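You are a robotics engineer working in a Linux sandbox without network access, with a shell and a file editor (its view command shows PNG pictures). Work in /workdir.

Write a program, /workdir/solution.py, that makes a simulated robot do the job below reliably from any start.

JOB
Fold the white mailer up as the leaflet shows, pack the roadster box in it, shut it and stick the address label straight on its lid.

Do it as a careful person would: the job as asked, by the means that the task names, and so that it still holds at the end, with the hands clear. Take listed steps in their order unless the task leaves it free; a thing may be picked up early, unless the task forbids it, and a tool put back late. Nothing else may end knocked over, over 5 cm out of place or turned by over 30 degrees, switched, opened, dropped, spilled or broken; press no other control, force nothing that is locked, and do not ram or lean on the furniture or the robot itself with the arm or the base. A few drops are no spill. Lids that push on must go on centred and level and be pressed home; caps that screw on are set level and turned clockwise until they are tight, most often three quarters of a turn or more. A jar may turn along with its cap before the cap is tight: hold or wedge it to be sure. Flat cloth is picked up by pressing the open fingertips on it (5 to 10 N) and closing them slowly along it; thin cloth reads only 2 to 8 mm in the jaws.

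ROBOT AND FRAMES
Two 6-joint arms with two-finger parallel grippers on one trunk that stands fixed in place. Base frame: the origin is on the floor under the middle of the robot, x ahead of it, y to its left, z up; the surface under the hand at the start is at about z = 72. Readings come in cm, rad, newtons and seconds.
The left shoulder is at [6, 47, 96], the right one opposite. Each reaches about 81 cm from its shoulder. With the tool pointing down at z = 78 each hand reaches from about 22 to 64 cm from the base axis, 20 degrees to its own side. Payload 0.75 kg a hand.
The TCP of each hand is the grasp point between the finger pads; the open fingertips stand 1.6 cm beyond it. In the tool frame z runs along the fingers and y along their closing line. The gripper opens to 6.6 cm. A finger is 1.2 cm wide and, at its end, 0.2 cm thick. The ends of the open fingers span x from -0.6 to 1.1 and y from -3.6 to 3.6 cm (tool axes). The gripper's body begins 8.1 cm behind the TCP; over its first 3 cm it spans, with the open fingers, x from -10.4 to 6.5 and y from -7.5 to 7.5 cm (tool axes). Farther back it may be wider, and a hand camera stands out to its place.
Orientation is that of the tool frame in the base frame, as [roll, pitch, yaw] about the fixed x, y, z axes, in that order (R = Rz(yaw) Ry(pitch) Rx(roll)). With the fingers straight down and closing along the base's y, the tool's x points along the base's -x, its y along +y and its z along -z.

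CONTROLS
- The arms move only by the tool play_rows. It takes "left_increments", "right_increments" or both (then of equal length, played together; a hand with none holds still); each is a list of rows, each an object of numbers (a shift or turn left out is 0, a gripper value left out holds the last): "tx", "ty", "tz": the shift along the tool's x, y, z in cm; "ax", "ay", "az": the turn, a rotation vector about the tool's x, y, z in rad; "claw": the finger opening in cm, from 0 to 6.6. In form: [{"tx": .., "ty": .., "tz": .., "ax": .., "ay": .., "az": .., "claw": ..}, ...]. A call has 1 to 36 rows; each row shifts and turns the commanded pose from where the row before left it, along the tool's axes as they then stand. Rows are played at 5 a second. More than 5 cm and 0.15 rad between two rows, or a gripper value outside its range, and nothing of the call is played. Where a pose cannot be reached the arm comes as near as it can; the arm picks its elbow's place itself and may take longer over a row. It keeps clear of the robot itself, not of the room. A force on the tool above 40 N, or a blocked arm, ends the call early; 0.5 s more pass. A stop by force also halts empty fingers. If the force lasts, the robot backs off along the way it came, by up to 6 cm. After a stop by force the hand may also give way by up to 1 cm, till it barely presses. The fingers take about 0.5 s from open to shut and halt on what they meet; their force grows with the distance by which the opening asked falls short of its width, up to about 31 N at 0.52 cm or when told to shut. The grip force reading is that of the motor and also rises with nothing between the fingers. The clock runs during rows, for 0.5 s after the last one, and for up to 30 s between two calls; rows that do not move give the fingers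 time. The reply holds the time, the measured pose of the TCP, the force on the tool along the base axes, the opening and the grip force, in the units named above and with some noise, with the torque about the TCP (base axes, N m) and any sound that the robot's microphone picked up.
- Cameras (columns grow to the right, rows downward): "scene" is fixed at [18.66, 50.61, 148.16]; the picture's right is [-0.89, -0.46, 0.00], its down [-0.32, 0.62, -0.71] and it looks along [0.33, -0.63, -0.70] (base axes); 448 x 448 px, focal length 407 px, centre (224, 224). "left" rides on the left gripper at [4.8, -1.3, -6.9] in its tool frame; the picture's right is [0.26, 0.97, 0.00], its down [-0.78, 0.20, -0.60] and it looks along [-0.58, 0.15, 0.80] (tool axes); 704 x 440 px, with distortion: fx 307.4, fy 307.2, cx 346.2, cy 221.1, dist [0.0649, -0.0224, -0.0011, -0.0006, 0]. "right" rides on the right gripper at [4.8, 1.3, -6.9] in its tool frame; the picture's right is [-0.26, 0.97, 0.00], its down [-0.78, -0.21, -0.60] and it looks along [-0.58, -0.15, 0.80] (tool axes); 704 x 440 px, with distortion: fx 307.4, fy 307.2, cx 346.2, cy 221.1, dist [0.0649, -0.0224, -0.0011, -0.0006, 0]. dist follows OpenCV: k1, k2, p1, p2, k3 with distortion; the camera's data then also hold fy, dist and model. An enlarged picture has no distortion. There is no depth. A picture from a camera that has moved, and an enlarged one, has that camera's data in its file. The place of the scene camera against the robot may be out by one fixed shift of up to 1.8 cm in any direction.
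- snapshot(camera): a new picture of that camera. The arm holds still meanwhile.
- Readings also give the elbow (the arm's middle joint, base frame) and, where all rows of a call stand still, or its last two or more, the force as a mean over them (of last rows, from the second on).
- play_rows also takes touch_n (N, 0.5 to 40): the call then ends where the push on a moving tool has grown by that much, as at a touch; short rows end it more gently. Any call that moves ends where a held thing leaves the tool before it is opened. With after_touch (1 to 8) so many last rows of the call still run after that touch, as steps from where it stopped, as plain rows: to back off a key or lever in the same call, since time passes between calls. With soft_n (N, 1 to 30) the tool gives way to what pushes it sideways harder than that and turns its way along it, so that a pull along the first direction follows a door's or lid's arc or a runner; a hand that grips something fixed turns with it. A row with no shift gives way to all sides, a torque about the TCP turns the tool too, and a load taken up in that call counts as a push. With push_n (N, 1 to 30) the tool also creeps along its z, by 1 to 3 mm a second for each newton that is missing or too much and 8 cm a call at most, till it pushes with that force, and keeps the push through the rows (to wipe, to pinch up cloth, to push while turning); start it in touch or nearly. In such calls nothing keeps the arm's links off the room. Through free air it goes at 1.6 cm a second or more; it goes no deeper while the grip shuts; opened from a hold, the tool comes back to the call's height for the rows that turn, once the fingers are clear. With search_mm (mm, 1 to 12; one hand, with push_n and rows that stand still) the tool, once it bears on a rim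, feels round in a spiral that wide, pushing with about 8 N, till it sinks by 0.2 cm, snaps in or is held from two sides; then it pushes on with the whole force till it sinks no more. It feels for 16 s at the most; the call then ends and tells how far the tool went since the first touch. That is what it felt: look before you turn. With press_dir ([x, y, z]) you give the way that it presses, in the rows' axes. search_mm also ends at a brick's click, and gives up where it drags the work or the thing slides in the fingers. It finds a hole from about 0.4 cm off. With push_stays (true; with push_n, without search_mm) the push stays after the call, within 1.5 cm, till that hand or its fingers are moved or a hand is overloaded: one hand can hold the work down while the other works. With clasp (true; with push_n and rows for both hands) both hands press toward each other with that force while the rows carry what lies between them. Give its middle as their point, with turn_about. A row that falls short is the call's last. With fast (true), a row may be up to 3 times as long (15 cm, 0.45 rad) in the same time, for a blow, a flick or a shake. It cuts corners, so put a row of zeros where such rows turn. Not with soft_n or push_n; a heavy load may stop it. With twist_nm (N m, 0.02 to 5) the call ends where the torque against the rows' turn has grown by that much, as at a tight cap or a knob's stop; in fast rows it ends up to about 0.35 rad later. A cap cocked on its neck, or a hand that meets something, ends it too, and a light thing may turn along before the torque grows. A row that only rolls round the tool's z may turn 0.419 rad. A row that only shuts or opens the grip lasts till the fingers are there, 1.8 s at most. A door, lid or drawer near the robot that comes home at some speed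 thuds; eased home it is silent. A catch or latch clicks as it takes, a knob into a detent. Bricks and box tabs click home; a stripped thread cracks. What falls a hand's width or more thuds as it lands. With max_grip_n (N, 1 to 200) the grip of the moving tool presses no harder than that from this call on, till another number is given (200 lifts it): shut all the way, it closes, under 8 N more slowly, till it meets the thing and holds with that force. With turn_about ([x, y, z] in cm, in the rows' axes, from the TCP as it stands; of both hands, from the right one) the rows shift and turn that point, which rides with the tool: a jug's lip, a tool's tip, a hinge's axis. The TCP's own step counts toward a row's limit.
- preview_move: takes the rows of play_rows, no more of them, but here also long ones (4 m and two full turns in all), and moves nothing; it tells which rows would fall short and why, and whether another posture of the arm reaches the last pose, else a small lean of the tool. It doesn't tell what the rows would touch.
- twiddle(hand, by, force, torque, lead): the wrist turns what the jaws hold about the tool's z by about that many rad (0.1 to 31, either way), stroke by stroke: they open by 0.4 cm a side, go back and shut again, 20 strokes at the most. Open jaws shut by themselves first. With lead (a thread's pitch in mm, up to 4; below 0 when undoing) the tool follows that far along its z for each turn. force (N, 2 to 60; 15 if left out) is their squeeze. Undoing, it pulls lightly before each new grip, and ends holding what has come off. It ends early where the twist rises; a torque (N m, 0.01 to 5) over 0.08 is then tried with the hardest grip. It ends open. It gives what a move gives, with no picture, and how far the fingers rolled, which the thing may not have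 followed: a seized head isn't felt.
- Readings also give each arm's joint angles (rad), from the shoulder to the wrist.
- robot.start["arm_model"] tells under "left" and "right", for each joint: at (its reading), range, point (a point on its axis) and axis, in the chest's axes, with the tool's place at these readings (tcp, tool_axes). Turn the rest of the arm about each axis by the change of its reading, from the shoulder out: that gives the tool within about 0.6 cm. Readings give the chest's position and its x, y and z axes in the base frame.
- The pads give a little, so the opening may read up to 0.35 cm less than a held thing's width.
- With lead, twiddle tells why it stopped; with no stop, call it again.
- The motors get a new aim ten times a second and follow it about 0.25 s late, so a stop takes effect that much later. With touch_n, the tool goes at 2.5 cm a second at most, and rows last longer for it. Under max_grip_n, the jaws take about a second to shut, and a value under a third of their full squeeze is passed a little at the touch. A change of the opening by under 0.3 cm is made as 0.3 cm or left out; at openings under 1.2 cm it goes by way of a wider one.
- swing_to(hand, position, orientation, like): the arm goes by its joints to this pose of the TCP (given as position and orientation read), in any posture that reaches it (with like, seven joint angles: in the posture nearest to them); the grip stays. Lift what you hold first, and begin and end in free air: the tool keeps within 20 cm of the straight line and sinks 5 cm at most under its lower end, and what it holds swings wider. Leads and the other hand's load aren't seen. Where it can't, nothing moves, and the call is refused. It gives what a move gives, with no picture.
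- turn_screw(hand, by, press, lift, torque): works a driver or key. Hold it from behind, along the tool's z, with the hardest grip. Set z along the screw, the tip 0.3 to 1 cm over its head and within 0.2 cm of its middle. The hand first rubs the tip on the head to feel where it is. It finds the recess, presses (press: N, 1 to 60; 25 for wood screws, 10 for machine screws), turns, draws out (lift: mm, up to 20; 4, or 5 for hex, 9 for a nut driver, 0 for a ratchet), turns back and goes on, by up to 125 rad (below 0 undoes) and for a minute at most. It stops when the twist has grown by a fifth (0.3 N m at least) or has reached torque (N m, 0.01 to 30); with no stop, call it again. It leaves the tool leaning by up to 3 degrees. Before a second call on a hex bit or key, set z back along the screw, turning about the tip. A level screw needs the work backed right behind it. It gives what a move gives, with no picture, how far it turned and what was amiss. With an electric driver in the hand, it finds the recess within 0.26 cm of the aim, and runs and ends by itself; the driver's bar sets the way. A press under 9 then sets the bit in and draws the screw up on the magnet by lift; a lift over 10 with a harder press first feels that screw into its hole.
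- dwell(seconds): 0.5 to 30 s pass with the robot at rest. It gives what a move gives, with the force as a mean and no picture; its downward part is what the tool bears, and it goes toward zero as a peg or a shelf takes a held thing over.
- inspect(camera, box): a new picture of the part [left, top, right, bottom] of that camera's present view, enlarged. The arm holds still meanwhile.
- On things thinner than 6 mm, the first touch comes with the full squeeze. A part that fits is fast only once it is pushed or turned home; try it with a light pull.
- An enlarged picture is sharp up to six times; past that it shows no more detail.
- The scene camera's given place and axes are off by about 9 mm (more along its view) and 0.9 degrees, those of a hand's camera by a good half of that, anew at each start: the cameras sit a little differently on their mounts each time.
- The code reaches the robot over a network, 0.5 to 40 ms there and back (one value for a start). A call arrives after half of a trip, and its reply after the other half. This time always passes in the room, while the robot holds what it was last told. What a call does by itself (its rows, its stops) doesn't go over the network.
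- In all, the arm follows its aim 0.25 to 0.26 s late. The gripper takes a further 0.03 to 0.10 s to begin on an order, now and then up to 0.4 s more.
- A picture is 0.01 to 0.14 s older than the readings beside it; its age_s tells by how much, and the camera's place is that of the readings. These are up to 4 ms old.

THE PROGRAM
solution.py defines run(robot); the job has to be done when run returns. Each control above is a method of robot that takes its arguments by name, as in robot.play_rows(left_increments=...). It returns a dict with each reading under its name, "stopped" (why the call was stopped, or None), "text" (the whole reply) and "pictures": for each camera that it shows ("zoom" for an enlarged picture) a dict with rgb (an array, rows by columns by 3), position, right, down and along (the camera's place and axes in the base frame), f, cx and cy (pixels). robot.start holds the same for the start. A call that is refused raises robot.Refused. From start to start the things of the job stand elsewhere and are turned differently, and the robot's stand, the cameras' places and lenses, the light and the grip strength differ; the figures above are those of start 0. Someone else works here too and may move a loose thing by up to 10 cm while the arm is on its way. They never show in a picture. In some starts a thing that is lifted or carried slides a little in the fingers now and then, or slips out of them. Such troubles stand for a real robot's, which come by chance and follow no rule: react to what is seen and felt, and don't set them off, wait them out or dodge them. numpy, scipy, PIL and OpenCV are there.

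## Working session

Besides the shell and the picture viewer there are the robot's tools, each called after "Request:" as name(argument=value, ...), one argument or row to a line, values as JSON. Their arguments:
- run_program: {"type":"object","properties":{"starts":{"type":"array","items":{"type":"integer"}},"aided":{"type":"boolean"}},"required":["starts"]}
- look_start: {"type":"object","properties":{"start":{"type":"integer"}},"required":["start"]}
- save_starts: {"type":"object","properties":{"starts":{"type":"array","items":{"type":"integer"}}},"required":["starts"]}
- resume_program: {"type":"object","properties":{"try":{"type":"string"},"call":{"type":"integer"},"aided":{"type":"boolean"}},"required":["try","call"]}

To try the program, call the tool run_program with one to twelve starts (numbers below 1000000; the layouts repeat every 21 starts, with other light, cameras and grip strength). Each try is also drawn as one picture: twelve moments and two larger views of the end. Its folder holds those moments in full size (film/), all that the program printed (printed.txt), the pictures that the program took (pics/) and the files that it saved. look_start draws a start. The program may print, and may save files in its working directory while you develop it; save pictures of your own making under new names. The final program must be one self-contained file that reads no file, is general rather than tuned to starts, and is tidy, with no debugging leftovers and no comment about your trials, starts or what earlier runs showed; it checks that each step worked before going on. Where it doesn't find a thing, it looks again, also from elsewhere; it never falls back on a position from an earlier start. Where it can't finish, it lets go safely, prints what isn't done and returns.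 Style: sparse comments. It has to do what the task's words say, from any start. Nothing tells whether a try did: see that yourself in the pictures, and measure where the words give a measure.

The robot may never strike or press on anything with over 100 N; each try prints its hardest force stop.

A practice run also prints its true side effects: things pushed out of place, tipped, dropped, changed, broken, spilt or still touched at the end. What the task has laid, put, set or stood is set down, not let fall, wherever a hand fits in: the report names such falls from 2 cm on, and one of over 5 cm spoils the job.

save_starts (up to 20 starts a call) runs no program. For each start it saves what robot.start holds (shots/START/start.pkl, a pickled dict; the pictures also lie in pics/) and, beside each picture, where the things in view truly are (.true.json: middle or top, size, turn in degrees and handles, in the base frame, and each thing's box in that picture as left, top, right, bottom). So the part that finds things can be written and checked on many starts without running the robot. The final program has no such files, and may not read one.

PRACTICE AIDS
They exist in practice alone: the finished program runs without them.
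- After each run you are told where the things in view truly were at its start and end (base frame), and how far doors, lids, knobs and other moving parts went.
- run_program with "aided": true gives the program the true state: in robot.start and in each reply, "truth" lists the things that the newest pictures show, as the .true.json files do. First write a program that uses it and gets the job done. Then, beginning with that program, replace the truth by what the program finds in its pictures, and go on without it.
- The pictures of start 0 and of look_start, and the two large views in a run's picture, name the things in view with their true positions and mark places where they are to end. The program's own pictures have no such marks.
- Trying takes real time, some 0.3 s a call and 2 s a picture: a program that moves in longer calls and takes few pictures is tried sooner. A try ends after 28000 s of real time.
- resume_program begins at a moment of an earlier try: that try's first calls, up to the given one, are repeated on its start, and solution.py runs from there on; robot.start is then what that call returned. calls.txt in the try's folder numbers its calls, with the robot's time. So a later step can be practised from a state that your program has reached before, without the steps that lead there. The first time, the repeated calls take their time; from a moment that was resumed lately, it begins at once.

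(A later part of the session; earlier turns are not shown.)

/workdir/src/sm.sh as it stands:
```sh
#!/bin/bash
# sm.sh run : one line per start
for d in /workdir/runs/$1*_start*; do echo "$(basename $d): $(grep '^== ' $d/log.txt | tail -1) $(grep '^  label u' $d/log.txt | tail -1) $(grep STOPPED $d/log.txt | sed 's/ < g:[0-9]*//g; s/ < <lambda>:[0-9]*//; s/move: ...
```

```bash
cd /workdir; cp -r src dev/src_144; ls; ./sm.sh 144 | head -150
```

```text
__pycache__
dev
pics
runs
shots
solution.py
src
start0
vbash: ./sm.sh: No such file or directory
```

```bash
cd /workdir; cat src/e_job.py
```

```text
"#The job"
BENCH = dict(x=35, y=-1.5, yaw=-90)
TRAY = dict(x=36.6, y=0, yaw=-90)
DESK = dict(x=40.5, y=-1, yaw=-90)
SHELF = dict(x=57, y=20, yaw=90)
RAISED, TOP, ASIDE = 21, 4.85, 2.1
WALL_GRIP = np.array([8.49, 0, 2.2]), tool(slant(35, -90), -V)
SWEPT, SPRUNG, LOCKED = (46, 32, 2), (50, 53, 65), (89.5, 85, 94)
SQUEEZES = (1, .94, .89, .84, .78, .7, .97, .91, .86, .8, 14, 17, 19)
LEVEL = ("x", "y", "yaw")
def low(R):
    """How far the lowest corner of a fingertip lies under its middle."""
    return .6 * abs(R[2, 0])
def between(path): return [(p0 + (p1 - p0) * k, R0 @ rot(rotvec(R0.T @ R1) * k)) for (p0, R0, *_), (p1, R1, *_) in zip(path, path[1:]) for k in np.linspace(0, 1, 8)]
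def apart(a, b): return np.hypot(a["x"] - b["x"], a["y"] - b["y"]) + abs(wrap(a["yaw"] - b["yaw"], 180)) / 10
def holding(box, grip, height=0): return np.array([box["x"], box["y"], TABLE + 1.7 + height]), rz(box["yaw"]) @ grip
def taken_along(pose, then, now):
    """Where a thing is after the hand that holds it has moved."""
    turn = np.degrees(rotvec(now[1] @ then[1].T)[2]); x, y, _ = now[0] + rz(turn) @ ([pose["x"], pose["y"], 0] - then[0])
    return dict(x=x, y=y, yaw=pose["yaw"] + turn)
def side_wall(outer, top, inner, hand="right"): return {hand + " outer": outer, hand + " top": top, hand + " inner": inner}
def curled(outer, rest):
    top = min(.7 * rest, 60 + rest / 6)
    return side_wall(outer, top, rest - top)
class Hands:
    """What is known of the mailer, and the looks and holds that the steps share."""
    def __init__(s, robot):
        s.rig = Rig(robot); s.arm = s.rig.arm; s.state = FLAT | BENCH; s.layouts = []
        s.box = dict(x=50, y=19); s.clicked = set(); s.label_grip = None; s.tries = 0
    def frame(s, hand, pose=()): return Frame(s.state | dict(pose), hand)
    def move(s, hand, path, speed=5, **options): s.rig.move({hand: path}, speed, **options)
    def both(s, hand, pairs, speed=5, **options): s.rig.move(dict(zip((hand, OTHER[hand]), zip(*pairs))), speed, **options)
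    def fits(s, hand, target, sights, unsure, others):
        views = []
        for more in (sights, [(40, 25), (-50, 30)]):
            views += [s.rig.watch(hand, s.frame(hand)(np.array(target))[0], s.state["yaw"] + 90 + SIDE[hand] * (toward - 90), by, 27) for toward, by in more]
            for reach in (2.4, 12): yield *fit_mailer(s.state, views, unsure, others, reach), views
    def look(s, hand, target, sights, unsure, others=()):
        """Measures the mailer anew; where it isn't as expected, searches wider and looks from elsewhere too."""
        state, share = None, .18
        for fit in s.fits(hand, target, sights, unsure, others):
            if fit[1] > share: state, share, views = fit
            if share > .25: break
        if not state: raise Trouble("the mailer is not seen as it should be")
        s.state = state; s.rig.height = RAISED * (MAILER.edges(state)[0][:, 2].max() > TABLE + 7)
        return views
    def withdraw(s):
        """Lets go of whatever the hands hold and takes them clear; a hand that holds the mailer down goes last."""
        s.rig.height = RAISED; hands = sorted(SIDE if s.label_grip is None else ["left"], key=lambda hand: -s.arm[hand].push[2])
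        if s.arm[hands[-1]].push[2] < -10:
            with suppress(Trouble): s.rig.bear(hands[-1], 12)
        for hand in hands:
            arm = s.arm[hand]
            with suppress(Trouble): s.rig.sync(hand)
            with suppress(Trouble): s.rig.jaws(hand, np.clip(arm.width + 1.5, 4, OPEN), 2, max_grip_n=200)
            for back, up in ((10, 2), (7, 2), (3, 4), (0, 6)):
                with suppress(Trouble):
                    s.rig.sync(hand)
                    if arm.goal[0][2] < TABLE + RAISED: s.rig.leave(hand, back, up)
                    break
            with suppress(Trouble): s.rig.home(hand)
    def pinch(s, hand, at, force=200):
        """Shuts the fingers gently on card."""
        s.arm[hand].claw = 0; at = (*at[:2], 0)
        s.move(hand, [at], 2, wait=3, max_grip_n=9); s.move(hand, [at], wait=2, max_grip_n=force)
        if not .08 < s.arm[hand].width < 1.3: raise Trouble("the fingers missed the card")
    def reach_down(s, hand, u, v, R, opening, top=CARD):
        m = s.frame(hand); p = np.array([u, v, top + low(R)]); s.rig.goto(hand, [m(p + 7 * UP, R, opening), m(p + UP, R)])
        return p
    def hold_base(s, hand, v, by, opening):
        R = lean(by, 0); m = s.frame(hand); p = s.reach_down(hand, 0, v, R, opening)
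        s.move(hand, [m(p, R), m(p, R, None, -10 * UP)], 4)
    def lift_off(s, hand):
        p, R = s.arm[hand].pose(); s.move(hand, [(p + 3 * UP, R), (p + 11 * UP, R)], 15)
    def drag(s, u, top, leans, *poses):
        """Slides the mailer with a fingertip of each hand pressed on it."""
        p = np.array([u, 0, top]); route = [s.state]; paths = {}
        for pose in poses:
            last = route[-1]; count = int(max(abs(pose.get("yaw", last["yaw"]) - last["yaw"]) / 10, apart(last, last | pose) / 5)) + 1
            route += [last | {k: last[k] + (pose[k] - last[k]) * (n + 1) / count for k in pose} for n in range(count)]
        for hand, arm in s.arm.items():
            options = [[(s.frame(hand, pose)(p)[0], tool(slant(by, -toward * SIDE[hand]), -U)) for pose in route] for by, toward in grid(leans, (110, 70, 30))]
            way = min(options, key=lambda way: arm.posture(way)[0] + 8 * way[0][1][2, 2]); at, R = way[0]
            s.rig.goto(hand, [(at + 7 * UP, R, 0), (at + UP, R)], then=way); s.move(hand, [(at, R, None, -6 * UP)]); s.rig.bear(hand, 7)
        for hand, arm in s.arm.items():
            p[2] = arm.pose()[0][2] - TABLE; places = [s.frame(hand, pose)(p)[0] for pose in route]
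            paths[hand] = [(b, None, None, 3.5 * (b - a) / max(.5, norm(b - a)) - 8 * UP) for a, b in zip(places, places[1:])] + [(places[-1],), (places[-1] + 9 * UP,)]
        s.rig.move(paths, 7); s.state = route[-1]
class Survey(Hands):
    """Finds the blank, calibrates the arms on it and clears a place to work."""
    def sight(s, hand, toward, by, far, roll):
        """Looks at the flat blank, which tells where the camera truly is."""
        view = s.rig.watch(hand, s.frame(hand)(4 * V)[0], -SIDE[hand] * toward, by, far, roll); place = view.eye, view.axes
        sighting = sight_blank(view, s.state) if len(s.layouts) > 1 else None
        if not sighting:
            view.eye, view.axes = place; rough = find_blank(view); sighting = rough and sight_blank(view, rough)
        if sighting:
            R = place[1] @ sighting[3].T; x, y, _ = place[0] - R @ sighting[2]
            s.state.update(x=x, y=y, yaw=np.degrees(np.arctan2(R[1, 0], R[0, 0]))); s.layouts[-1][1].append(sighting)
        return bool(sighting)
    def gauge(s, sights, enough):
        """Calibrates both arms on the blank where it now lies."""
        s.layouts.append((s.state, [])); s.rig.height = 0
        for hand in SIDE:
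            count = 0
            for where in sights:
                if count < enough: count += s.sight(hand, *where)
            s.rig.home(hand)
            if count < 2: raise Trouble("the blank is not seen")
        calibrate(list(s.arm.values()), s.layouts); s.state = dict(s.state)
    def survey(s):
        s.rig.home(*SIDE); s.gauge([(110, 15, 36, None), (165, 22, 32, 1.5), (60, 25, 32, -1.5), (90, 30, 40, None), (130, 30, 30, 0)], 3)
        return True
    def see_box(s, near):
        """Looks for the box round a place, then wider, and measures it from above."""
        for x, y, far in ((near["x"], near["y"], 32), (45, 25, 40), (45, 5, 40), (35, 35, 35), (42, -10, 40)):
            box = find_box(s.rig.watch("left", np.array([x, y, TABLE]), 120, 12, far))
            if box: return box
        raise Trouble("the roadster box is not seen")
    def grip_for(s, box, route):
        """The best way to hold the box, as tool axes in its own, for carrying it through these poses; None if there is none."""
        options = []
        for turn, pitch in grid([0, 180], [0, -15, 15, -30, 30]):
            grip = rz(turn) @ ry(pitch) @ DOWN; path = [holding(box, grip, 9), holding(box, grip)] + [holding(pose, grip, z) for pose, z in route]
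            options.append((s.arm["left"].posture(path)[0] + abs(pitch) / 20, grip, path))
        cost, grip, path = min(options, key=lambda option: option[0])
        return (grip, path) if cost < 10 else None
    def draw_box(s, box):
        """Slides the box toward the left shoulder with a fingertip."""
        p = np.array([box["x"], box["y"], TABLE + 3.4]); way = unit([-3, 6, 0]); R = lean(55, 115); p += low(R) * UP
        s.rig.goto("left", [(p + 8 * UP, R, 0), (p + UP, R)]); force = 2 * way - 6 * UP
        s.move("left", [(p,), (p, None, None, force), (p + 7 * way, None, None, force), (p + 7 * way,), (p + 7 * way + 6 * UP,)])
    def take_box(s, goal, route):
        """Picks the box up after a last look from just above it; gives the grip and the goal, turned the short way."""
        for _ in range(5):
            box = s.box; goal = goal | dict(yaw=box["yaw"] + wrap(goal["yaw"] - box["yaw"], 180)); plan = s.grip_for(box, [(goal, z) for z in route])
            if plan:
                grip, path = plan; s.rig.goto("left", [(*path[0], OPEN)], then=path); s.box = find_box(s.rig.picture("left"))
                if s.box and apart(s.box, box) < 2: break
            else: s.draw_box(box); s.box = None
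            s.box = s.box or s.see_box(box)
        else: raise Trouble("the roadster box cannot be taken where it lies")
        box = s.box = s.box | dict(yaw=box["yaw"] + wrap(s.box["yaw"] - box["yaw"], 180))
        s.move("left", [holding(box, grip, 4), holding(box, grip)], 8, free=True); s.move("left", [(*holding(box, grip), 0)], 3, wait=3, max_grip_n=200)
        if not 3.8 < s.arm["left"].width < 4.7: raise Trouble("the roadster box is not held")
        return grip, goal
    def carry(s, path, speed):
        """Carries the box; if the way is blocked, sets it down where it is."""
        try: s.move("left", path, speed, carry=True)
        except Trouble:
            s.rig.sync("left"); s.box = s.box | dict(zip("xy", s.arm["left"].goal[0]))
            if s.arm["left"].width > 3: s.rig.touch("left", -UP, s.arm["left"].goal[0][2] - TABLE - 1.2)
            raise
    def clear_box(s):
        s.box = s.see_box(s.box)
        if s.box["y"] > SHELF["y"] + 10 or apart(s.box, SHELF) < 3 + s.tries: s.rig.home("left"); return True
        grip, goal = s.take_box(SHELF, [1.2, 0])
        s.carry([holding(s.box, grip, 1.2), holding(goal, grip, 1.2), holding(goal, grip, .1), (*holding(goal, grip), None, -3 * UP)], 8)
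        s.box = goal; s.rig.let_go("left", 7, 2, OPEN)
    def on_bench(s, slack=0): return apart(s.state, BENCH) < 1.8 + slack and abs(s.state["yaw"] - BENCH["yaw"]) < 4 + 2 * slack and s.state["x"] > BENCH["x"] - .8 - slack
    def to_bench(s):
        """The blank turns less than the fingertips do, so they go farther round."""
        halfway = dict(x=np.clip(s.state["x"], 31, BENCH["x"]), y=(s.state["y"] + BENCH["y"]) / 2)
        s.drag(11.2, CARD, (0, 10, 20, 30), halfway, BENCH | dict(yaw=BENCH["yaw"] + .3 * wrap(BENCH["yaw"] - s.state["yaw"], 360)))
        s.state.update(BENCH); s.rig.home(*SIDE)
    def lay_out(s):
        try: s.to_bench()
        except Trouble: s.withdraw()
        s.gauge([(90, 20, 24, 0), (150, 35, 24, 2), (30, 35, 24, -2), (100, 50, 24, 1), (60, 50, 24, -1), (180, 15, 26, -2.5), (130, 55, 26, -1)], 7)
        return s.on_bench(.2 * s.tries)
class Walls(Survey):
    """Raises the front and back walls. The left hand works and the right one holds."""
    def pry_ear(s, end):
        """Presses a fingertip against the ear's cut edge and lifts the ear by friction."""
        m = s.frame("left"); arm = s.arm["left"]; R = tool(slant(8, 0), -V); p = tip_at([13.67, 6.9 * end, .9], R, 5.5, U)
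        s.rig.goto("left", [m(p + 4 * UP, R, 5.5), m(p, R)])
        if not s.rig.touch("left", -UP, 2): raise Trouble("the table was not felt")
        p = m.local(arm.goal[0]); s.rig.bear("right", 23)
        s.move("left", [m(p, None, None, -4 * UP)]); s.rig.jaws("left", 4.3, 2); s.move("left", [m(p, None, None, -6 * U - 5 * UP)], 3)
        s.move("left", [m(p + 4.67 * (slant(90 - a, 0) - U), None, None, -6 * U) for a in (13, 26, 40, 50)])
        p = m.local(arm.goal[0]); arm.claw = OPEN
        s.move("left", [m(p + 1.5 * U + UP), m(p + 3.5 * U + 3 * UP)], max_grip_n=200)
    def lever_wall(s, end, angles, seconds):
        """Slides a finger under the raised ear, takes the ear lightly and turns the wall by it."""
        if not angles[0][0]: s.pry_ear(end)
        m = s.frame("left"); R = tool([1, end * angles[0][1], 1], -V)
        def under(u, v, z, opening=OPEN): return m(tip_at([u, end * v, z], R, opening, -UP), R, opening)
        def at(a, behind, force=0):
            along = slant(90 - a, 90 * end); back = np.array([1, end * behind, 1]); ear = unit(back - along * (back @ along))
            push = force * (8 * slant(a, -90 * end) - np.interp(a, [70, 110], [0, 9]) * UP); hinge = [8.5, end * np.interp(a, [45, 120], [5.26, 4.8]), .14]
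            return m(hinge + (3 - .3 * end) * along + 1.2 * ear, tool(back, -end * along), 0, push), (*held, None, m.R @ (-push * V - 19 * UP))
        held = s.arm["right"].goal; first = at(*angles[0])[0]; over = [at(a, behind, 1) for a, behind in angles[1:]]; top, behind = angles[-1]
        if angles[0][0]: s.rig.goto("left", [(first[0] - 7 * first[1][:, 2], first[1], 4), first[:2]], 8, then=[own for own, _ in over])
        else:
            s.rig.goto("left", [under(16, 7.4, 4), under(14.3, 7.4, .7)], 8, then=[own for own, _ in over])
            s.move("left", [under(12.6, 7.4, .5), under(11, 7.8, .7), under(9.8, 8, .9, 4), (*first[:2], 1.2)], 4)
        s.pinch("left", first, 16)
        s.both("left", over); s.rig.dwell(seconds)
        s.both("left", [at(a, behind) for a in np.linspace(top, .62 * top - 5, 4)[1:]], 6); s.rig.let_go("left", 7, 3, 2.5)
    def front_wall(s):
        s.look("left", (2, 0, 1), [(-30, 35), (25, 25)], ["front"]); now = s.state["front"]
        if now > 80 - 3 * s.tries: return True
        s.rig.home("left")
        if not s.on_bench(1): return s.to_bench()
        s.hold_base("right", 2.7, 35, 3.8); s.lever_wall(-1, [(a, -.15) for a in np.linspace(now * (now > 12), 150, 11)], 8)
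        s.state.update({"front": 88, "right front ear": -18}); s.lift_off("right"); s.rig.home("right")
    def back_wall(s):
        s.look("left", (2, 3, 3), [(-30, 40), (10, 30)], ["back", "lid", "front"]); now = s.state["back"]; s.rig.home("left")
        if now > 62: return True
        if now < 12 and not s.on_bench(2.5): return s.to_bench()
        s.hold_base("right", 1.3, 30, OPEN); lying = now + s.state["lid"]
        if now < 25:
            s.lever_wall(1, [(now * (now > 12), 0), (30, .2), (45, .4), (62, .7)] if now > 12 else [(0, 0), (15, 0), (30, .2), (45, .4), (62, .7)], .5); now = lying = 30
< truncated lines 215-292 >
...[at(2.8, 6.2, 1.4), at(1.8, 7.2, 1.4)], 2); s.both(hand, [at(1.3, 7.7, 1.5)], 2, wait=2)
        outside = m.local(arm.pose()[0])[0] + arm.width / 2
        for width in SQUEEZES:
            if "click" in s.rig.heard: break
            if width > 5:
                s.both(hand, [on(1.6, 1.5), at(1.3, 7.7, 1.5)], 2, wait=2); s.both(hand, [at(2.4, 7.3, 1.5, 3)], 2)
                for out in np.arange(4, width + 1, 3): s.both(hand, [at(2.4, 7.8, 1.5, k, .6 * k) for k in out + np.arange(-2, 1)], 1)
                s.both(hand, [at(2.4, 8, .9, width, width - 1)], 1, wait=2); s.both(hand, [at(2.4, 7.6, 1)], 4)
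                continue
            s.both(hand, [on(1.6, 1.2), on(1.6, 2.2)], 4); arm.claw = width; s.both(hand, [on(width, 2.2)], 4, wait=3)
            down = np.interp(width, [.7, .9], [12, 5]); s.both(hand, [on(width, 2, 4), on(width, .8, down)], 1, wait=2)
        s.both(hand, [at(3.5, 6.7, 1.2), at(3.5, 6.7, 8)], 8, wait=1)
        if "click" not in s.rig.heard: raise Trouble(f"the {hand} wall did not click home")
        s.state.update(side_wall(*LOCKED, hand) | dict.fromkeys([hand + " front ear", hand + " back ear"], 89.5), front=89); s.clicked.add(hand)
    def see_side(s, hand, *more):
        """Looks at one side, and tells whether it is locked."""
        s.look(hand, (7, 0, 2), [(-25, 35), (15, 15)], [*more, *side_wall(0, 0, 0, hand)], [side_wall(*folds, hand) for folds in (ZERO, SWEPT, SPRUNG, LOCKED)])
        return hand in s.clicked and s.state[hand + " outer"] > 80
    def side(s, hand):
        ears = {wall: f"{hand} {wall} ear" for wall in ("back", "front")}
        for k in range(4):
            s.see_side(hand, "front", "lid", *ears.values())
            loose = [wall for wall, ear in ears.items() if s.state[ear] < 75 - 3 * k]
            if not loose or s.state[hand + " outer"] > 25: break
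            if k == 3: raise Trouble(f"the {hand} ears do not stay in")
            for wall in loose: s.fold_ear(hand, wall, 6)
        if s.state[hand + " outer"] < 35: s.sweep(hand)
        if hand == "left": s.square_front(hand)
        s.roll(hand)
    def left_side(s):
        if s.see_side("left", "back", "lid"): return True
        s.rig.home("left"); s.hold_back("right", dict(x=35.5, y=4, yaw=-93)); s.side("left"); s.rig.let_go("right", 9); s.rig.home("right")
    def right_side(s):
        s.rig.home("left"); done = s.see_side("right", "lid"); s.rig.home("right")
        if done: return True
        s.hold_side("left", dict(x=35.5, y=6, yaw=-86)); s.side("right"); s.rig.home("right")
        s.move("left", [s.arm["left"].pose()]); s.slide_tray("left", TRAY); s.rig.let_go("left", 7)
class Lid(Sides):
    """Packs the box and shuts the lid."""
    def strayed(s):
        """Brings the open tray back if it has left its place, and tells whether it had."""
        if apart(s.state, TRAY) < 2.5 + s.tries or s.state["lid"] > 25: return False
        s.hold_side("left", TRAY); s.rig.let_go("left", 7)
        return True
    def packed(s):
        u, v, _ = s.frame("left").local(np.array([s.box["x"], s.box["y"], 0]))
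        return abs(u) < 2 and -1.4 < v < 2.8 and abs(wrap(s.box["yaw"] - s.state["yaw"], 180)) < 12
    def pack(s):
        s.look("left", (0, 3, 3), [(-40, 35), (0, 20)], ["lid", "flap"])
        if s.strayed(): return False
        s.box = s.see_box(s.box)
        if s.packed(): return True
        m = s.frame("left"); grip, goal = s.take_box(s.state, [7, 0]); R = holding(goal, grip)[1]
        def at(u, v, z): return m([u, v, 1.7 + z])[0], R
        beside = m.local(holding(s.box, grip)[0])[0] > 15 or s.box["x"] > s.state["x"] + 12
        first = [holding(s.box, grip, 1.2), at(20, 6, 1.2), at(16, -3.2, 1.2), at(16, -3.2, 6)] if beside else [holding(s.box, grip, 6)]
        s.carry(first + [at(0, -3.2, 6), at(0, -1.5, 6), at(0, -.7, 4.8)], 8); s.carry([at(0, -.7, .4), (*at(0, -.7, .3), None, -3 * UP)], 5)
        s.box = goal; s.rig.jaws("left", 5.1, 2); s.move("left", [at(0, -.9, 5.3), at(0, -3, 10)], 10)
    def on_flap(s, m, folds, by, opening=0, force=0):
        Q, t = placed(folds)["flap"]; R = tool(cos(by) * Q @ V + sin(by) * U, -U if by > 20 else U)
        return m(Q @ [4, 22.2, .14] + t, R, opening, -force * placed(folds)["lid"][0] @ V)
    def hold_flap(s, hand, by, lid):
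        """Takes the tuck flap, sets the lid upright and presses the mailer down through it."""
        m = s.frame(hand); upright = s.state | dict(lid=lid, flap=0); p = s.on_flap(m, s.state, by, 4)[0]
        then = [s.on_flap(m, upright | dict(lid=lid - .12 * a, flap=a), by) for a in ([0] if by > 20 else range(0, 101, 20))]; R = then[0][1]
        s.rig.goto(hand, [(p - 5 * R[:, 2], R, 4), (p, R)], 8, then=then); s.pinch(hand, (p, R))
        s.move(hand, [(p, R, 0, -12 * UP), s.on_flap(m, upright, by, 0, 14)], 4); s.state = upright
        s.look(OTHER[hand], (2, 5, 8), [(-10, 60), (-50, 45)], ["lid", "flap"])
        since = s.arm[hand].pose(); s.state.update(lid=10, flap=0); s.move(hand, [s.on_flap(s.frame(hand), s.state, by, 0, 18)], 4)
        s.state["y"] += s.arm[hand].pose()[0][1] - since[0][1]; s.state["lid"] = 8
    def fold_wing(s, hand):
        """Pushes the wing round with one finger and squeezes it against the lid with the other."""
        holder = s.arm[OTHER[hand]]; held, push, since = holder.goal, holder.push, holder.pose()
        def at(e, force=6, opening=5, r=3, out=0):
            R = lean(55, np.interp(e, [0, 90], [22, 8])); folds = s.state | {"right wing": e}; m = s.frame(hand, taken_along(s.state, since, holder.pose()))
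            own = m(against(folds, "right wing", 7.71 + r, 16.2, R, opening, -V) - out * R[:, 2], R, opening, force * placed(folds)["right wing"][0][:, 2])
            return own, (*held, None, push - own[3])
        steps = [(10, 3, 5, 2.7), (35, 6, 5, 2.7), (60,), (80,), (100,), (120, 6, 3.8), (135, 3, 2.7)]
        s.rig.goto(hand, [at(-18, 0, 5, 2.9, 5)[0], at(-18, 0, 5, 2.7)[0]], then=[at(*step)[0] for step in steps])
        for step in steps: s.both(hand, [at(*step)], 6)
        s.both(hand, [at(162, 0, 1.1)], 2, wait=5)
        s.both(hand, [at(125, 0, 4), at(100, 0), at(80, 0), at(76, 0, 5, 3, 6)], 8); s.state[hand + " wing"] = 90
    def see_lid(s, hand, *more, others=()): s.look(hand, (0, 6, 10), [(-10, 60), (-50, 45)], ["lid", "flap", *more], others)
    def left_wing(s):
        s.see_lid("left", "left wing")
        if s.state["left wing"] > 87 - 2 * s.tries: return True
        if s.strayed(): return False
        s.rig.home("left"); s.hold_flap("right", 30, 6); s.fold_wing("left"); s.rig.let_go("right", 6, 0, 3); s.rig.home("right"); s.state["lid"] = 2
    def right_wing(s):
        """Also bends the tuck flap, by which the lid is held."""
        s.see_lid("left", "right wing"); loose = s.state["right wing"] < 87 - 2 * s.tries
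        if not loose and s.state["flap"] > 35: return True
        if s.strayed(): return False
        s.hold_flap("left", 6, 0)
        if loose: s.fold_wing("right")
        s.rig.home("right")
        m = s.frame("left")
        def at(a): return s.on_flap(m, s.state | dict(lid=-.12 * a, flap=a), 6, 0, 10)
        s.move("left", [at(a) for a in (15, 30, 45, 60, 80, 100)], 7, wait=3); s.move("left", [at(80), at(60)], 9)
        s.rig.let_go("left", 4, 3, 3); s.state.update(lid=-6, flap=51)
    def shut(s):
        s.see_lid("left", others=[dict(lid=0, flap=50), dict(lid=50, flap=44), dict(lid=91.4, flap=88)])
        if s.state["lid"] > 86: return True
        if s.strayed(): return False
        s.rig.home("left")
        m = s.frame("right"); R = lean(55, 30); p = np.array([4.5, 5.65, 2.8]); arm = s.arm["left"]
        s.rig.goto("right", [m(p + [3, 4, 5], R, 0), m(p + 1.5 * V, R), m(p, R)], 8); stop = s.arm["right"].goal; m = s.frame("left")
        def axes(lid): return placed(s.state | dict(lid=lid))["lid"]
        def at(lid, flap, inward=0, down=0, wider=0, out=0):
            by = np.interp(lid, [20, 60], [10, 22]); R = tool(slant(by, -90), U); across = rx(by)[:, 1]; Q, t = axes(lid)
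            tip = spot(s.state | dict(lid=lid, flap=flap), "flap", .5, 23); opening = min(5, (t - tip) @ Q[:, 2] / (Q[:, 2] @ across)) + wider
            push = Q @ [0, -inward, down]; shove = max(0, push[1] + .3 * push[2]) * np.array([-.35, 1, 0])
            return m(tip + across * opening / 2 - out * R[:, 2], R, opening, push + shove * U), (*stop, None, m.R @ -shove)
        lid, flap = s.state["lid"], s.state["flap"]
        path = [at(lid, flap, 0, 0, 1.5)] + [at(max(min(lid + 6, 52), a), *more) for a, *more in ((-20, 75, 4, 0, 1.2), (12, 92, 8, 1, .6), (25, 108, 8.5, 3), (40, 120, 8.5, 4), (52, 126, 8.5, 4))]
        s.rig.goto("left", [at(lid, flap - 12, 0, 0, 1.5, 2)[0]], then=[own for own, _ in path + [at(77, 112)]])
        for x in path: s.both("left", [x])
        inward = np.clip(8 + 2 * (m.local(arm.pose()[0]) - m.local(arm.goal[0])) @ axes(52)[0][:, 1], 5, 11)
        s.both("left", [at(61, 126, inward, 3)]); s.both("left", [at(68, 124, inward, 3)]); s.both("left", [at(73, 118, inward - 1, 4)])
        p, R = arm.pose(); hinge = np.array([0, 5.26, 4.95]); rear = m.local(tip_at(p, R, arm.width, -m.R[:, 1])) - hinge; now = np.degrees(np.arctan2(-rear[1], rear[2]))
        def on(lid, by, opening, down):
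            R = tool(slant(by, -90), U)
            return m(tip_at(rx(lid - now) @ rear + hinge, R, opening, V), R, opening, down * axes(lid)[0][:, 2]), stop
        s.both("left", [on(now, 12, arm.claw + .6, 5), on(now + 1, 6, 5.5, 6)], 2)
        s.both("left", [on(84, 6, 5.5, 9), on(90, 6, 5.5, 14), on(90, 6, 5.5, 22)], 3, wait=3)
        s.rig.leave("left", 4, 3); s.rig.leave("right", 6, 4); s.rig.home("right"); s.state.update(lid=91, flap=88)
class Job(Lid):
    """Labels the mailer."""
    def see_label(s):
        for x, y, far in ((49, -38, 30), (42, -32, 34), (52, -46, 34), (40, -48, 34)):
            label = find_label(s.rig.watch("right", np.array([x, y, TABLE + 7.5]), 180, 15, far))
            if label: break
        else: raise Trouble("the label is not seen")
        views = [s.rig.watch("right", np.array([label[k] for k in "xyz"]), toward, 25, 21) for toward in (-150, 110)]
        label = refine(LABEL, label, dict(x=2, y=2, z=1, yaw=10), views, (15, 10, 6, 6), [papery(view) for view in views])
        return refine(LABEL, label, dict(x=.2, y=.2, z=.2, yaw=1), views, (2, 1.5))
    def see_shut(s):
        """Looks at the shut mailer; gives the label's pose if it is on the lid."""
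        views = s.look("left", (0, 0, 4), [(-50, 40), (0, 15)], []); s.rig.home("left")
        share, label = max((find_print(view, s.state, TABLE + TOP) for view in views), key=lambda fit: fit[0])
        return label if share > .5 else None
    def to_desk(s):
        s.see_shut()
        if apart(s.state, DESK) < 2 + s.tries / 2: return True
        s.drag(6, TOP, (25, 35), DESK); s.rig.home("right")
    def peel(s):
        """Pinches the label's free end and lifts it off; the hand is swivelled about its closing line where the arm needs room."""
        label = s.see_label(); lid = s.frame("right"); options = []
        def at(R, *step): return Frame(label, "right")(np.array([0, -3, label["z"] - TABLE]) + step, R)[:2]
        def in_place(): view = s.rig.picture("right"); return LABEL.overlap(label, view, papery(view))
        for camera, swivel in ((-1, 0), (1, 0), (1, -50), (1, -60), (-1, -25)):
            R, Q = (tool(slant(by, -90), camera * U) @ ry(swivel) for by in (65, 45)); path = [(*at(R, *4 * UP - 4 * R[:, 2]), 4), (*at(R, *-4 * R[:, 2]), 2.5), at(R, 0, 0, 0)]
            then = between([at(R, 0, 0, 9), lid([ASIDE, -.3, TOP + 12], Q), lid([ASIDE, -2.6, TOP + 1.2], Q), lid([ASIDE, -5.5, TOP + 1.6], Q)])
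            options.append((s.arm["right"].posture(path + then)[0] + abs(swivel) / 25, path, then, R, Q))
        _, path, then, R, Q = min(options, key=lambda option: option[0]); s.rig.goto("right", path[:1], then=path + then)
        if in_place() < .75 - .15 * s.tries: raise Trouble("the label is no longer where it was seen")
        s.move("right", path[1:], 5, free=True); s.move("right", [(*path[-1], 0)], 2, wait=3); s.label_grip = Q
        s.move("right", [at(R, *step) for step in ([0, .1, 1], [0, .5, 2.5], [0, 1, 5], [0, 0, 9])], 4)
        if in_place() > .5: s.label_grip = None; raise Trouble("the label stayed on its feeder")
    def dab(s, pose, u, v, R): return [s.frame("left", pose)([-u, v, TOP + low(R) + z], R, 0, -force * UP) for z, force in ((1.5, 0), (.2, 0), (0, 8))]
    def stick(s):
        """Lays the label down far end first, pins it with the other hand and lets go."""
        if s.label_grip is None:
            if s.see_shut(): return True
            s.peel()
        s.see_shut(); m = s.frame("right"); R = lean(47, 24); pin = s.dab({}, ASIDE, 2.4, R)
        def at(v, z, opening=0): return m([ASIDE, v, TOP + z], s.label_grip, opening)
        s.rig.goto("left", [s.frame("left")([8 - ASIDE, 2.4, TOP + 7.5], R, 0)], then=pin)
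        s.move("right", [at(-.3, 12), at(-.3, 8)], 12); s.move("right", [at(-.3, 6)], 6)
        s.move("right", [at(-.3, 5.4), at(-1.2, 4.2), at(-2, 2.7), at(-2.6, 1.2)], 3); s.move("left", pin)
        s.move("right", [at(-2.6, 1.4, 1.4)], 2, wait=2); away = [at(-4, 1.4, 1.4), at(-5.5, 1.6, 1.4)]; s.label_grip = None
        s.move("right", away, 3); s.rig.leave("right", 3, 6); s.rig.home("right")
        s.move("left", pin[:1] + s.dab({}, ASIDE, 0, R), 6, wait=1); s.rig.leave("left", 8, 4)
    def smooth(s):
        """Presses the label down all over, and checks that it is straight."""
        label = s.see_shut()
        if not label: raise Trouble("the label is not seen on the lid")
        dabs = [s.dab(label, u, v, lean(35, 0)) for u, v in ((0, -3), (-2, -3), (2, -3), (2, 0), (-2, 0), (-2, 3), (2, 3))]
        p, R, *_ = dabs[0][0]; s.rig.goto("left", [(p + 5 * UP, R, 0)], then=sum(dabs, []))
        for dab in dabs: s.move("left", dab, 6, wait=1); s.move("left", dab[:1], 8)
        s.rig.leave("left", 8, 4); label = s.see_shut()
        return label and abs(label["yaw"] - s.state["yaw"]) < 9
    def attempt(s, step):
        """Repeats a step, which looks first and then acts, till it finds its work done."""
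        for s.tries in range(6):
            try:
                if step(s): return True
            except Trouble as trouble: print("Trying again:", trouble); s.withdraw()
        return False
STEPS = [("find the blank", Job.survey), ("clear a place", Job.clear_box), ("lay the blank out", Job.lay_out), ("raise the front wall", Job.front_wall), ("raise the back wall", Job.back_wall),
         ("lock the left side", Job.left_side), ("lock the right side", Job.right_side), ("pack the box", Job.pack), ("fold the left wing", Job.left_wing), ("fold the right wing", Job.right_wing),
         ("shut the lid", Job.shut), ("move the parcel within reach", Job.to_desk), ("stick the label on", Job.stick), ("press the label down straight", Job.smooth)]
```

```bash
cd /workdir/src; ls; ./sm.sh 144 | cut -c1-260 | head -120
```

```text
a_kin.py
b_rig.py
c_card.py
d_see.py
dall.sh
dry.py
dry1.py
e_job.py
ed.py
lg.sh
mk.sh
off.py
sm.sh
t1.py
t_box.py
t_lab.py
t_post.py
t_scan.py
vb.py
vb1.py
vb2.py
x1.py
x2.py
x3.py
x4.py
x5.py
x6.py
z_dev.py
144_start0: == end @742 sim 1066 real 1282 cpu 84   label u 2.10 v 0.17 z 4.90 yaw 1 lid 91 flap 88 
144_start10: == right_wing @647 sim 931 real 1126 cpu 73  STOPPED  SystemError('gave up')
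144_start11: == end @764 sim 1071 real 1350 cpu 89   label u 1.79 v 0.19 z 4.90 yaw 0 lid 92 flap 88 
144_start17: == end @816 sim 1149 real 1346 cpu 93   label u 2.30 v 0.10 z 4.90 yaw 0 lid 91 flap 88 
    TROUBLE 657 goto < shut Trouble('the left hand cannot reach [42. -1. 92.]')
144_start18: == end @743 sim 1067 real 1337 cpu 84   label u 2.00 v 0.13 z 4.90 yaw 1 lid 92 flap 88 
144_start19: == end @758 sim 1075 real 1345 cpu 87   label u 2.39 v 0.54 z 4.90 yaw 0 lid 92 flap 88 
144_start2: == end @760 sim 1067 real 1296 cpu 89   label u 2.00 v 0.23 z 4.90 yaw 0 lid 91 flap 88 
144_start4: == end @835 sim 1169 real 1371 cpu 91   label u 1.90 v 0.40 z 4.90 yaw 0 lid 91 flap 88 
    TROUBLE 743 peel < stick Trouble('the label is no longer where it was seen')
144_start5: == end @742 sim 1074 real 1304 cpu 83   label u 1.88 v 0.47 z 4.90 yaw 1 lid 91 flap 88 
144_start6: == end @822 sim 1140 real 1361 cpu 95   label u 2.09 v 0.54 z 4.90 yaw 1 lid 91 flap 88 
    TROUBLE 531 take_box < pack Trouble('the left hand did not get there')
144_start7: == end @770 sim 1077 real 1325 cpu 86   label u 2.18 v 0.48 z 4.90 yaw 0 lid 91 flap 88 
    TROUBLE 473 take_box < pack Trouble('the roadster box is not held')
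144_start9: == end @742 sim 1050 real 1313 cpu 83   label u 2.08 v 0.47 z 4.90 yaw 0 lid 91 flap 88 
```

```bash
cd /workdir/src; sed -n 213,294p e_job.py
```

```text
        if now < 25:
            s.lever_wall(1, [(now * (now > 12), 0), (30, .2), (45, .4), (62, .7)] if now > 12 else [(0, 0), (15, 0), (30, .2), (45, .4), (62, .7)], .5); now = lying = 30
        s.overfold(now, lying)
    def overfold(s, back, lid):
        """Takes the lid, which stands at that angle to the table, and bends the back wall far over by it."""
        m = s.frame("left"); s.rig.height = RAISED * (back > 35)
        def at(back, lid, drift=0, off=-.14, opening=0, u=6.5, force=0, raised=0, m=m):
            along, normal = rx(lid).T[1:]; skew = np.interp(back, [15, 60], [12, 30]); R = tool(cos(skew) * (cos(raised) * U + sin(raised) * normal) + sin(skew) * along, -along)
            p = [u, 5.26 - drift, .14] + 4.81 * rx(back)[:, 1] + 5.7 * along - (off + .14) * normal
            return m(tip_at(p, R, opening, -normal), R, opening, force * normal - np.interp(back, [90, 110], [0, 9]) * UP)
        def bench(*angles): return at(*angles, m=s.frame("left", dict(x=BENCH["x"] + .8, yaw=-90)))
        under = [at(back, lid, 0, 2.5, OPEN, 14.5, 0, 20), at(back, lid, 0, 2.5, OPEN, 10, 0, 20), at(back, lid, 0, 1.2, OPEN, 7.5, 0, 18)]
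        under += [at(back + k * (62 - back), lid + k * (62 - lid), 0, 0, opening, 6.5, force, raised) for k, opening, force, raised in ((.25, OPEN, 1, 12), (.6, OPEN, 2, 0), (.94, 2.5, 2, 0))]
        over = [bench(*angles) for angles in ((62, 62), (75, 75, .4), (90, 90, 1.1), (105, 105, 2), (115, 115, 2.8), (125, 123, 3.3), (135, 128, 3.4), (141, 125, 3.4))]
        s.rig.goto("left", under[:1], then=under + over); s.move("left", under[1:], 7); s.pinch("left", at(62, 62))
        s.rig.height = RAISED; s.lift_off("right"); s.rig.home("right")
        s.move("left", over, 6); s.rig.dwell(25)
        s.move("left", [bench(138, 100, 3.4), bench(135, 85, 3.4), bench(105, 70, 2.5), bench(82, 68, 2)], 8); s.rig.let_go("left", 8, 3)
        s.state.update({"back": 76, "lid": -14, "left back ear": 8, "x": BENCH["x"] - 1.2, "yaw": -90})
class Sides(Walls):
    """Folds the ears in and rolls the side walls over them."""
    def hold_back(s, hand, pose):
        """Takes the back wall by one end, sets it upright and slides the mailer to a pose."""
        def at(m, a, opening, out=0, up=0):
            along = rx(a)[:, 1]; R = tool(sin(60) * U + cos(60) * along, -along)
            return m([7.2, 5.26, .14 + up] + 3 * along - out * R[:, 2], R, opening)
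        m = s.frame(hand); a = s.state["back"]
        s.rig.goto(hand, [at(m, a, 4, 7, 2.5), at(m, a, 4, 5.5), at(m, a, 4)], 8); s.pinch(hand, at(m, a, 0))
        s.state.update(pose, back=90); s.move(hand, [at(m, 89.3, 0), at(s.frame(hand), 89.3, 0)]); s.rig.bear(hand, 15)
    def slide_tray(s, hand, pose): s.state.update(pose); s.move(hand, [s.frame(hand)(*WALL_GRIP)])
    def hold_side(s, hand, pose):
        """Takes a finished side wall and slides the mailer to a pose."""
        p, R = WALL_GRIP; m = s.frame(hand)
        s.rig.goto(hand, [m(p - 7 * R[:, 2], R, 3), m(p, R)], 8); s.pinch(hand, m(p, R)); s.slide_tray(hand, pose); s.rig.bear(hand, 15)
    def fold_ear(s, hand, wall, seconds):
        m = s.frame(hand); end = 1 if wall == "back" else -1; name = f"right {wall} ear"
        def at(e, r=3.3, out=0):
            R = lean(52, np.interp(e, [0, 130], [12, -15] if end > 0 else [3, 0]))
            return m(against({wall: max(86, s.state[wall]), name: e}, name, 8.5 + r, 6.96 * end, R) - out * R[:, 2], R, 0)
        path = [at(e) for e in (10, 35, 60, 80, 100, 120, 132, 143)]
        first = min(0, s.state[f"{hand} {wall} ear"]) - 15
        s.rig.goto(hand, [at(first, 3.8, 5), at(first, 3.5)], then=path); s.move(hand, path, 6); s.rig.dwell(seconds)
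        s.move(hand, [at(125), at(100), at(65), at(62, 3.3, 5)], 8); s.state[f"{hand} {wall} ear"] = 82
    def sweep(s, hand):
        """Tips the mailer to get a finger under the side flap, and bends the flap up."""
        m = s.frame(hand); R = lean(50, 0); held = s.arm[OTHER[hand]].pose()
        def at(outer, rest, r=3): return m(against(curled(outer, rest), "right inner", 14.31 + r, 0, R), R, 0)
        tipped = turned(*held, m(-8.83 * U)[0], m.R @ -V, 6.5 * SIDE[hand])
        path = [at(18, 28, 3.2), at(30, 40, 3.2), at(50, 40), at(75, 36), at(88, 40), at(90, 60), at(90, 85)]
        s.rig.goto(hand, [m([20.4, 0, 5], R, 0)], then=path)
        s.both(hand, [(m([20.4, 0, 1.3]), tipped), (m([18, 0, 1.3]), tipped), (at(9, 14, 3.2), held), (at(9, 14, 3.2), (*held, None, -20 * UP))])
        s.move(hand, path, 6); s.move(hand, [at(80, 55), at(55, 45), at(35, 35)], 12); s.rig.leave(hand, 4)
        s.state.update(side_wall(*SWEPT, hand))
    def square_front(s, hand):
        """Pushes the front wall upright, or its ear would stand too high for the side wall to roll over."""
        m = s.frame(hand); R = tool(slant(5, -90), U)
        def at(a, force=0): return m(against({"front": a}, "front", 5, -9, R), R, 0, force * V)
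        s.rig.goto(hand, [(at(68)[0] + 4 * UP, *at(68)[1:]), at(68)]); s.move(hand, [at(85), at(100, 3)], 3, wait=10); s.move(hand, [at(72)]); s.rig.leave(hand, 4)
        s.state["front"] = 88
    def roll(s, hand):
        """Rolls the side flap over the ears between the fingers, squeezes it together and presses its tabs home."""
        m = s.frame(hand); v = -.6
        def at(outer, top, inner, r, by=0, behind=25):
            Q = tool([sin(by), -.12, cos(by)], slant(90, 90 - 1.9 * by)); folds = side_wall(outer, top, inner); axes = placed(folds)["right inner"][0]
            tip = against(folds, "right inner", 14.31 + r, v, Q, 0, -U, 1.2); opening = min(6.2, behind - tip[0])
            return m(tip_at(tip, Q, opening, -U), Q, opening, (outer > 80) * (behind > 9) * axes @ [7, 0, 10] / (r + .7))
        def prop(u, z, opening):
            Q = tool([.38, -.12, 1], slant(90, 60))
            return m(tip_at([u, v, z], Q, opening, U), Q, opening)
        if s.state[hand + " inner"] < 30: over = [at(20, 18, 4, 3, 18), at(42, 30, 4, 1.5, 18), at(60, 38, 8, 1.4, 18), at(84, 48, 10, 1.4, 14), at(90, 62, 12, 1.5, 8), at(91, 85, 14, 1.7, 3), at(91, 105, 18, 2, 0, 11), at(91, 100, 36, 2.5, 0, 9.4), at(91, 96, 54, 3, 0, 9)]
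        else: over = [prop(13, 7, OPEN), prop(12.8, 3.8, OPEN), prop(11.3, 2.9, OPEN), prop(9, 2.7, OPEN), prop(9, 2.9, 4.2), at(91, 82, 52, 2.4, 0, 9.2), at(91, 90, 62, 3, 0, 9)]
        s.rig.goto(hand, over[:1], then=over); s.rig.heard = ""
        for waypoint in over[1:]: s.move(hand, [waypoint])
        s.lock(hand)
    def lock(s, hand):
        """Squeezes the rolled wall flatter each time and rubs it down, till its tabs drop into the slots."""
        m = s.frame(hand); arm = s.arm[hand]; held = s.arm[OTHER[hand]].pose(); R = tool([0, -.12, 1], V); v = -.6
        def at(opening, u, z, out=0, down=0): return m([u + opening / 2, v, z], R, opening, out * U - down * UP), (*held, None, m.R @ (-out * U - 15 * UP))
        def on(opening, z, down=0): return at(opening, outside - opening, z, -4, down)
        s.both(hand, [at(2.8, 6.2, 1.4), at(1.8, 7.2, 1.4)], 2); s.both(hand, [at(1.3, 7.7, 1.5)], 2, wait=2)
        outside = m.local(arm.pose()[0])[0] + arm.width / 2
        for width in SQUEEZES:
```

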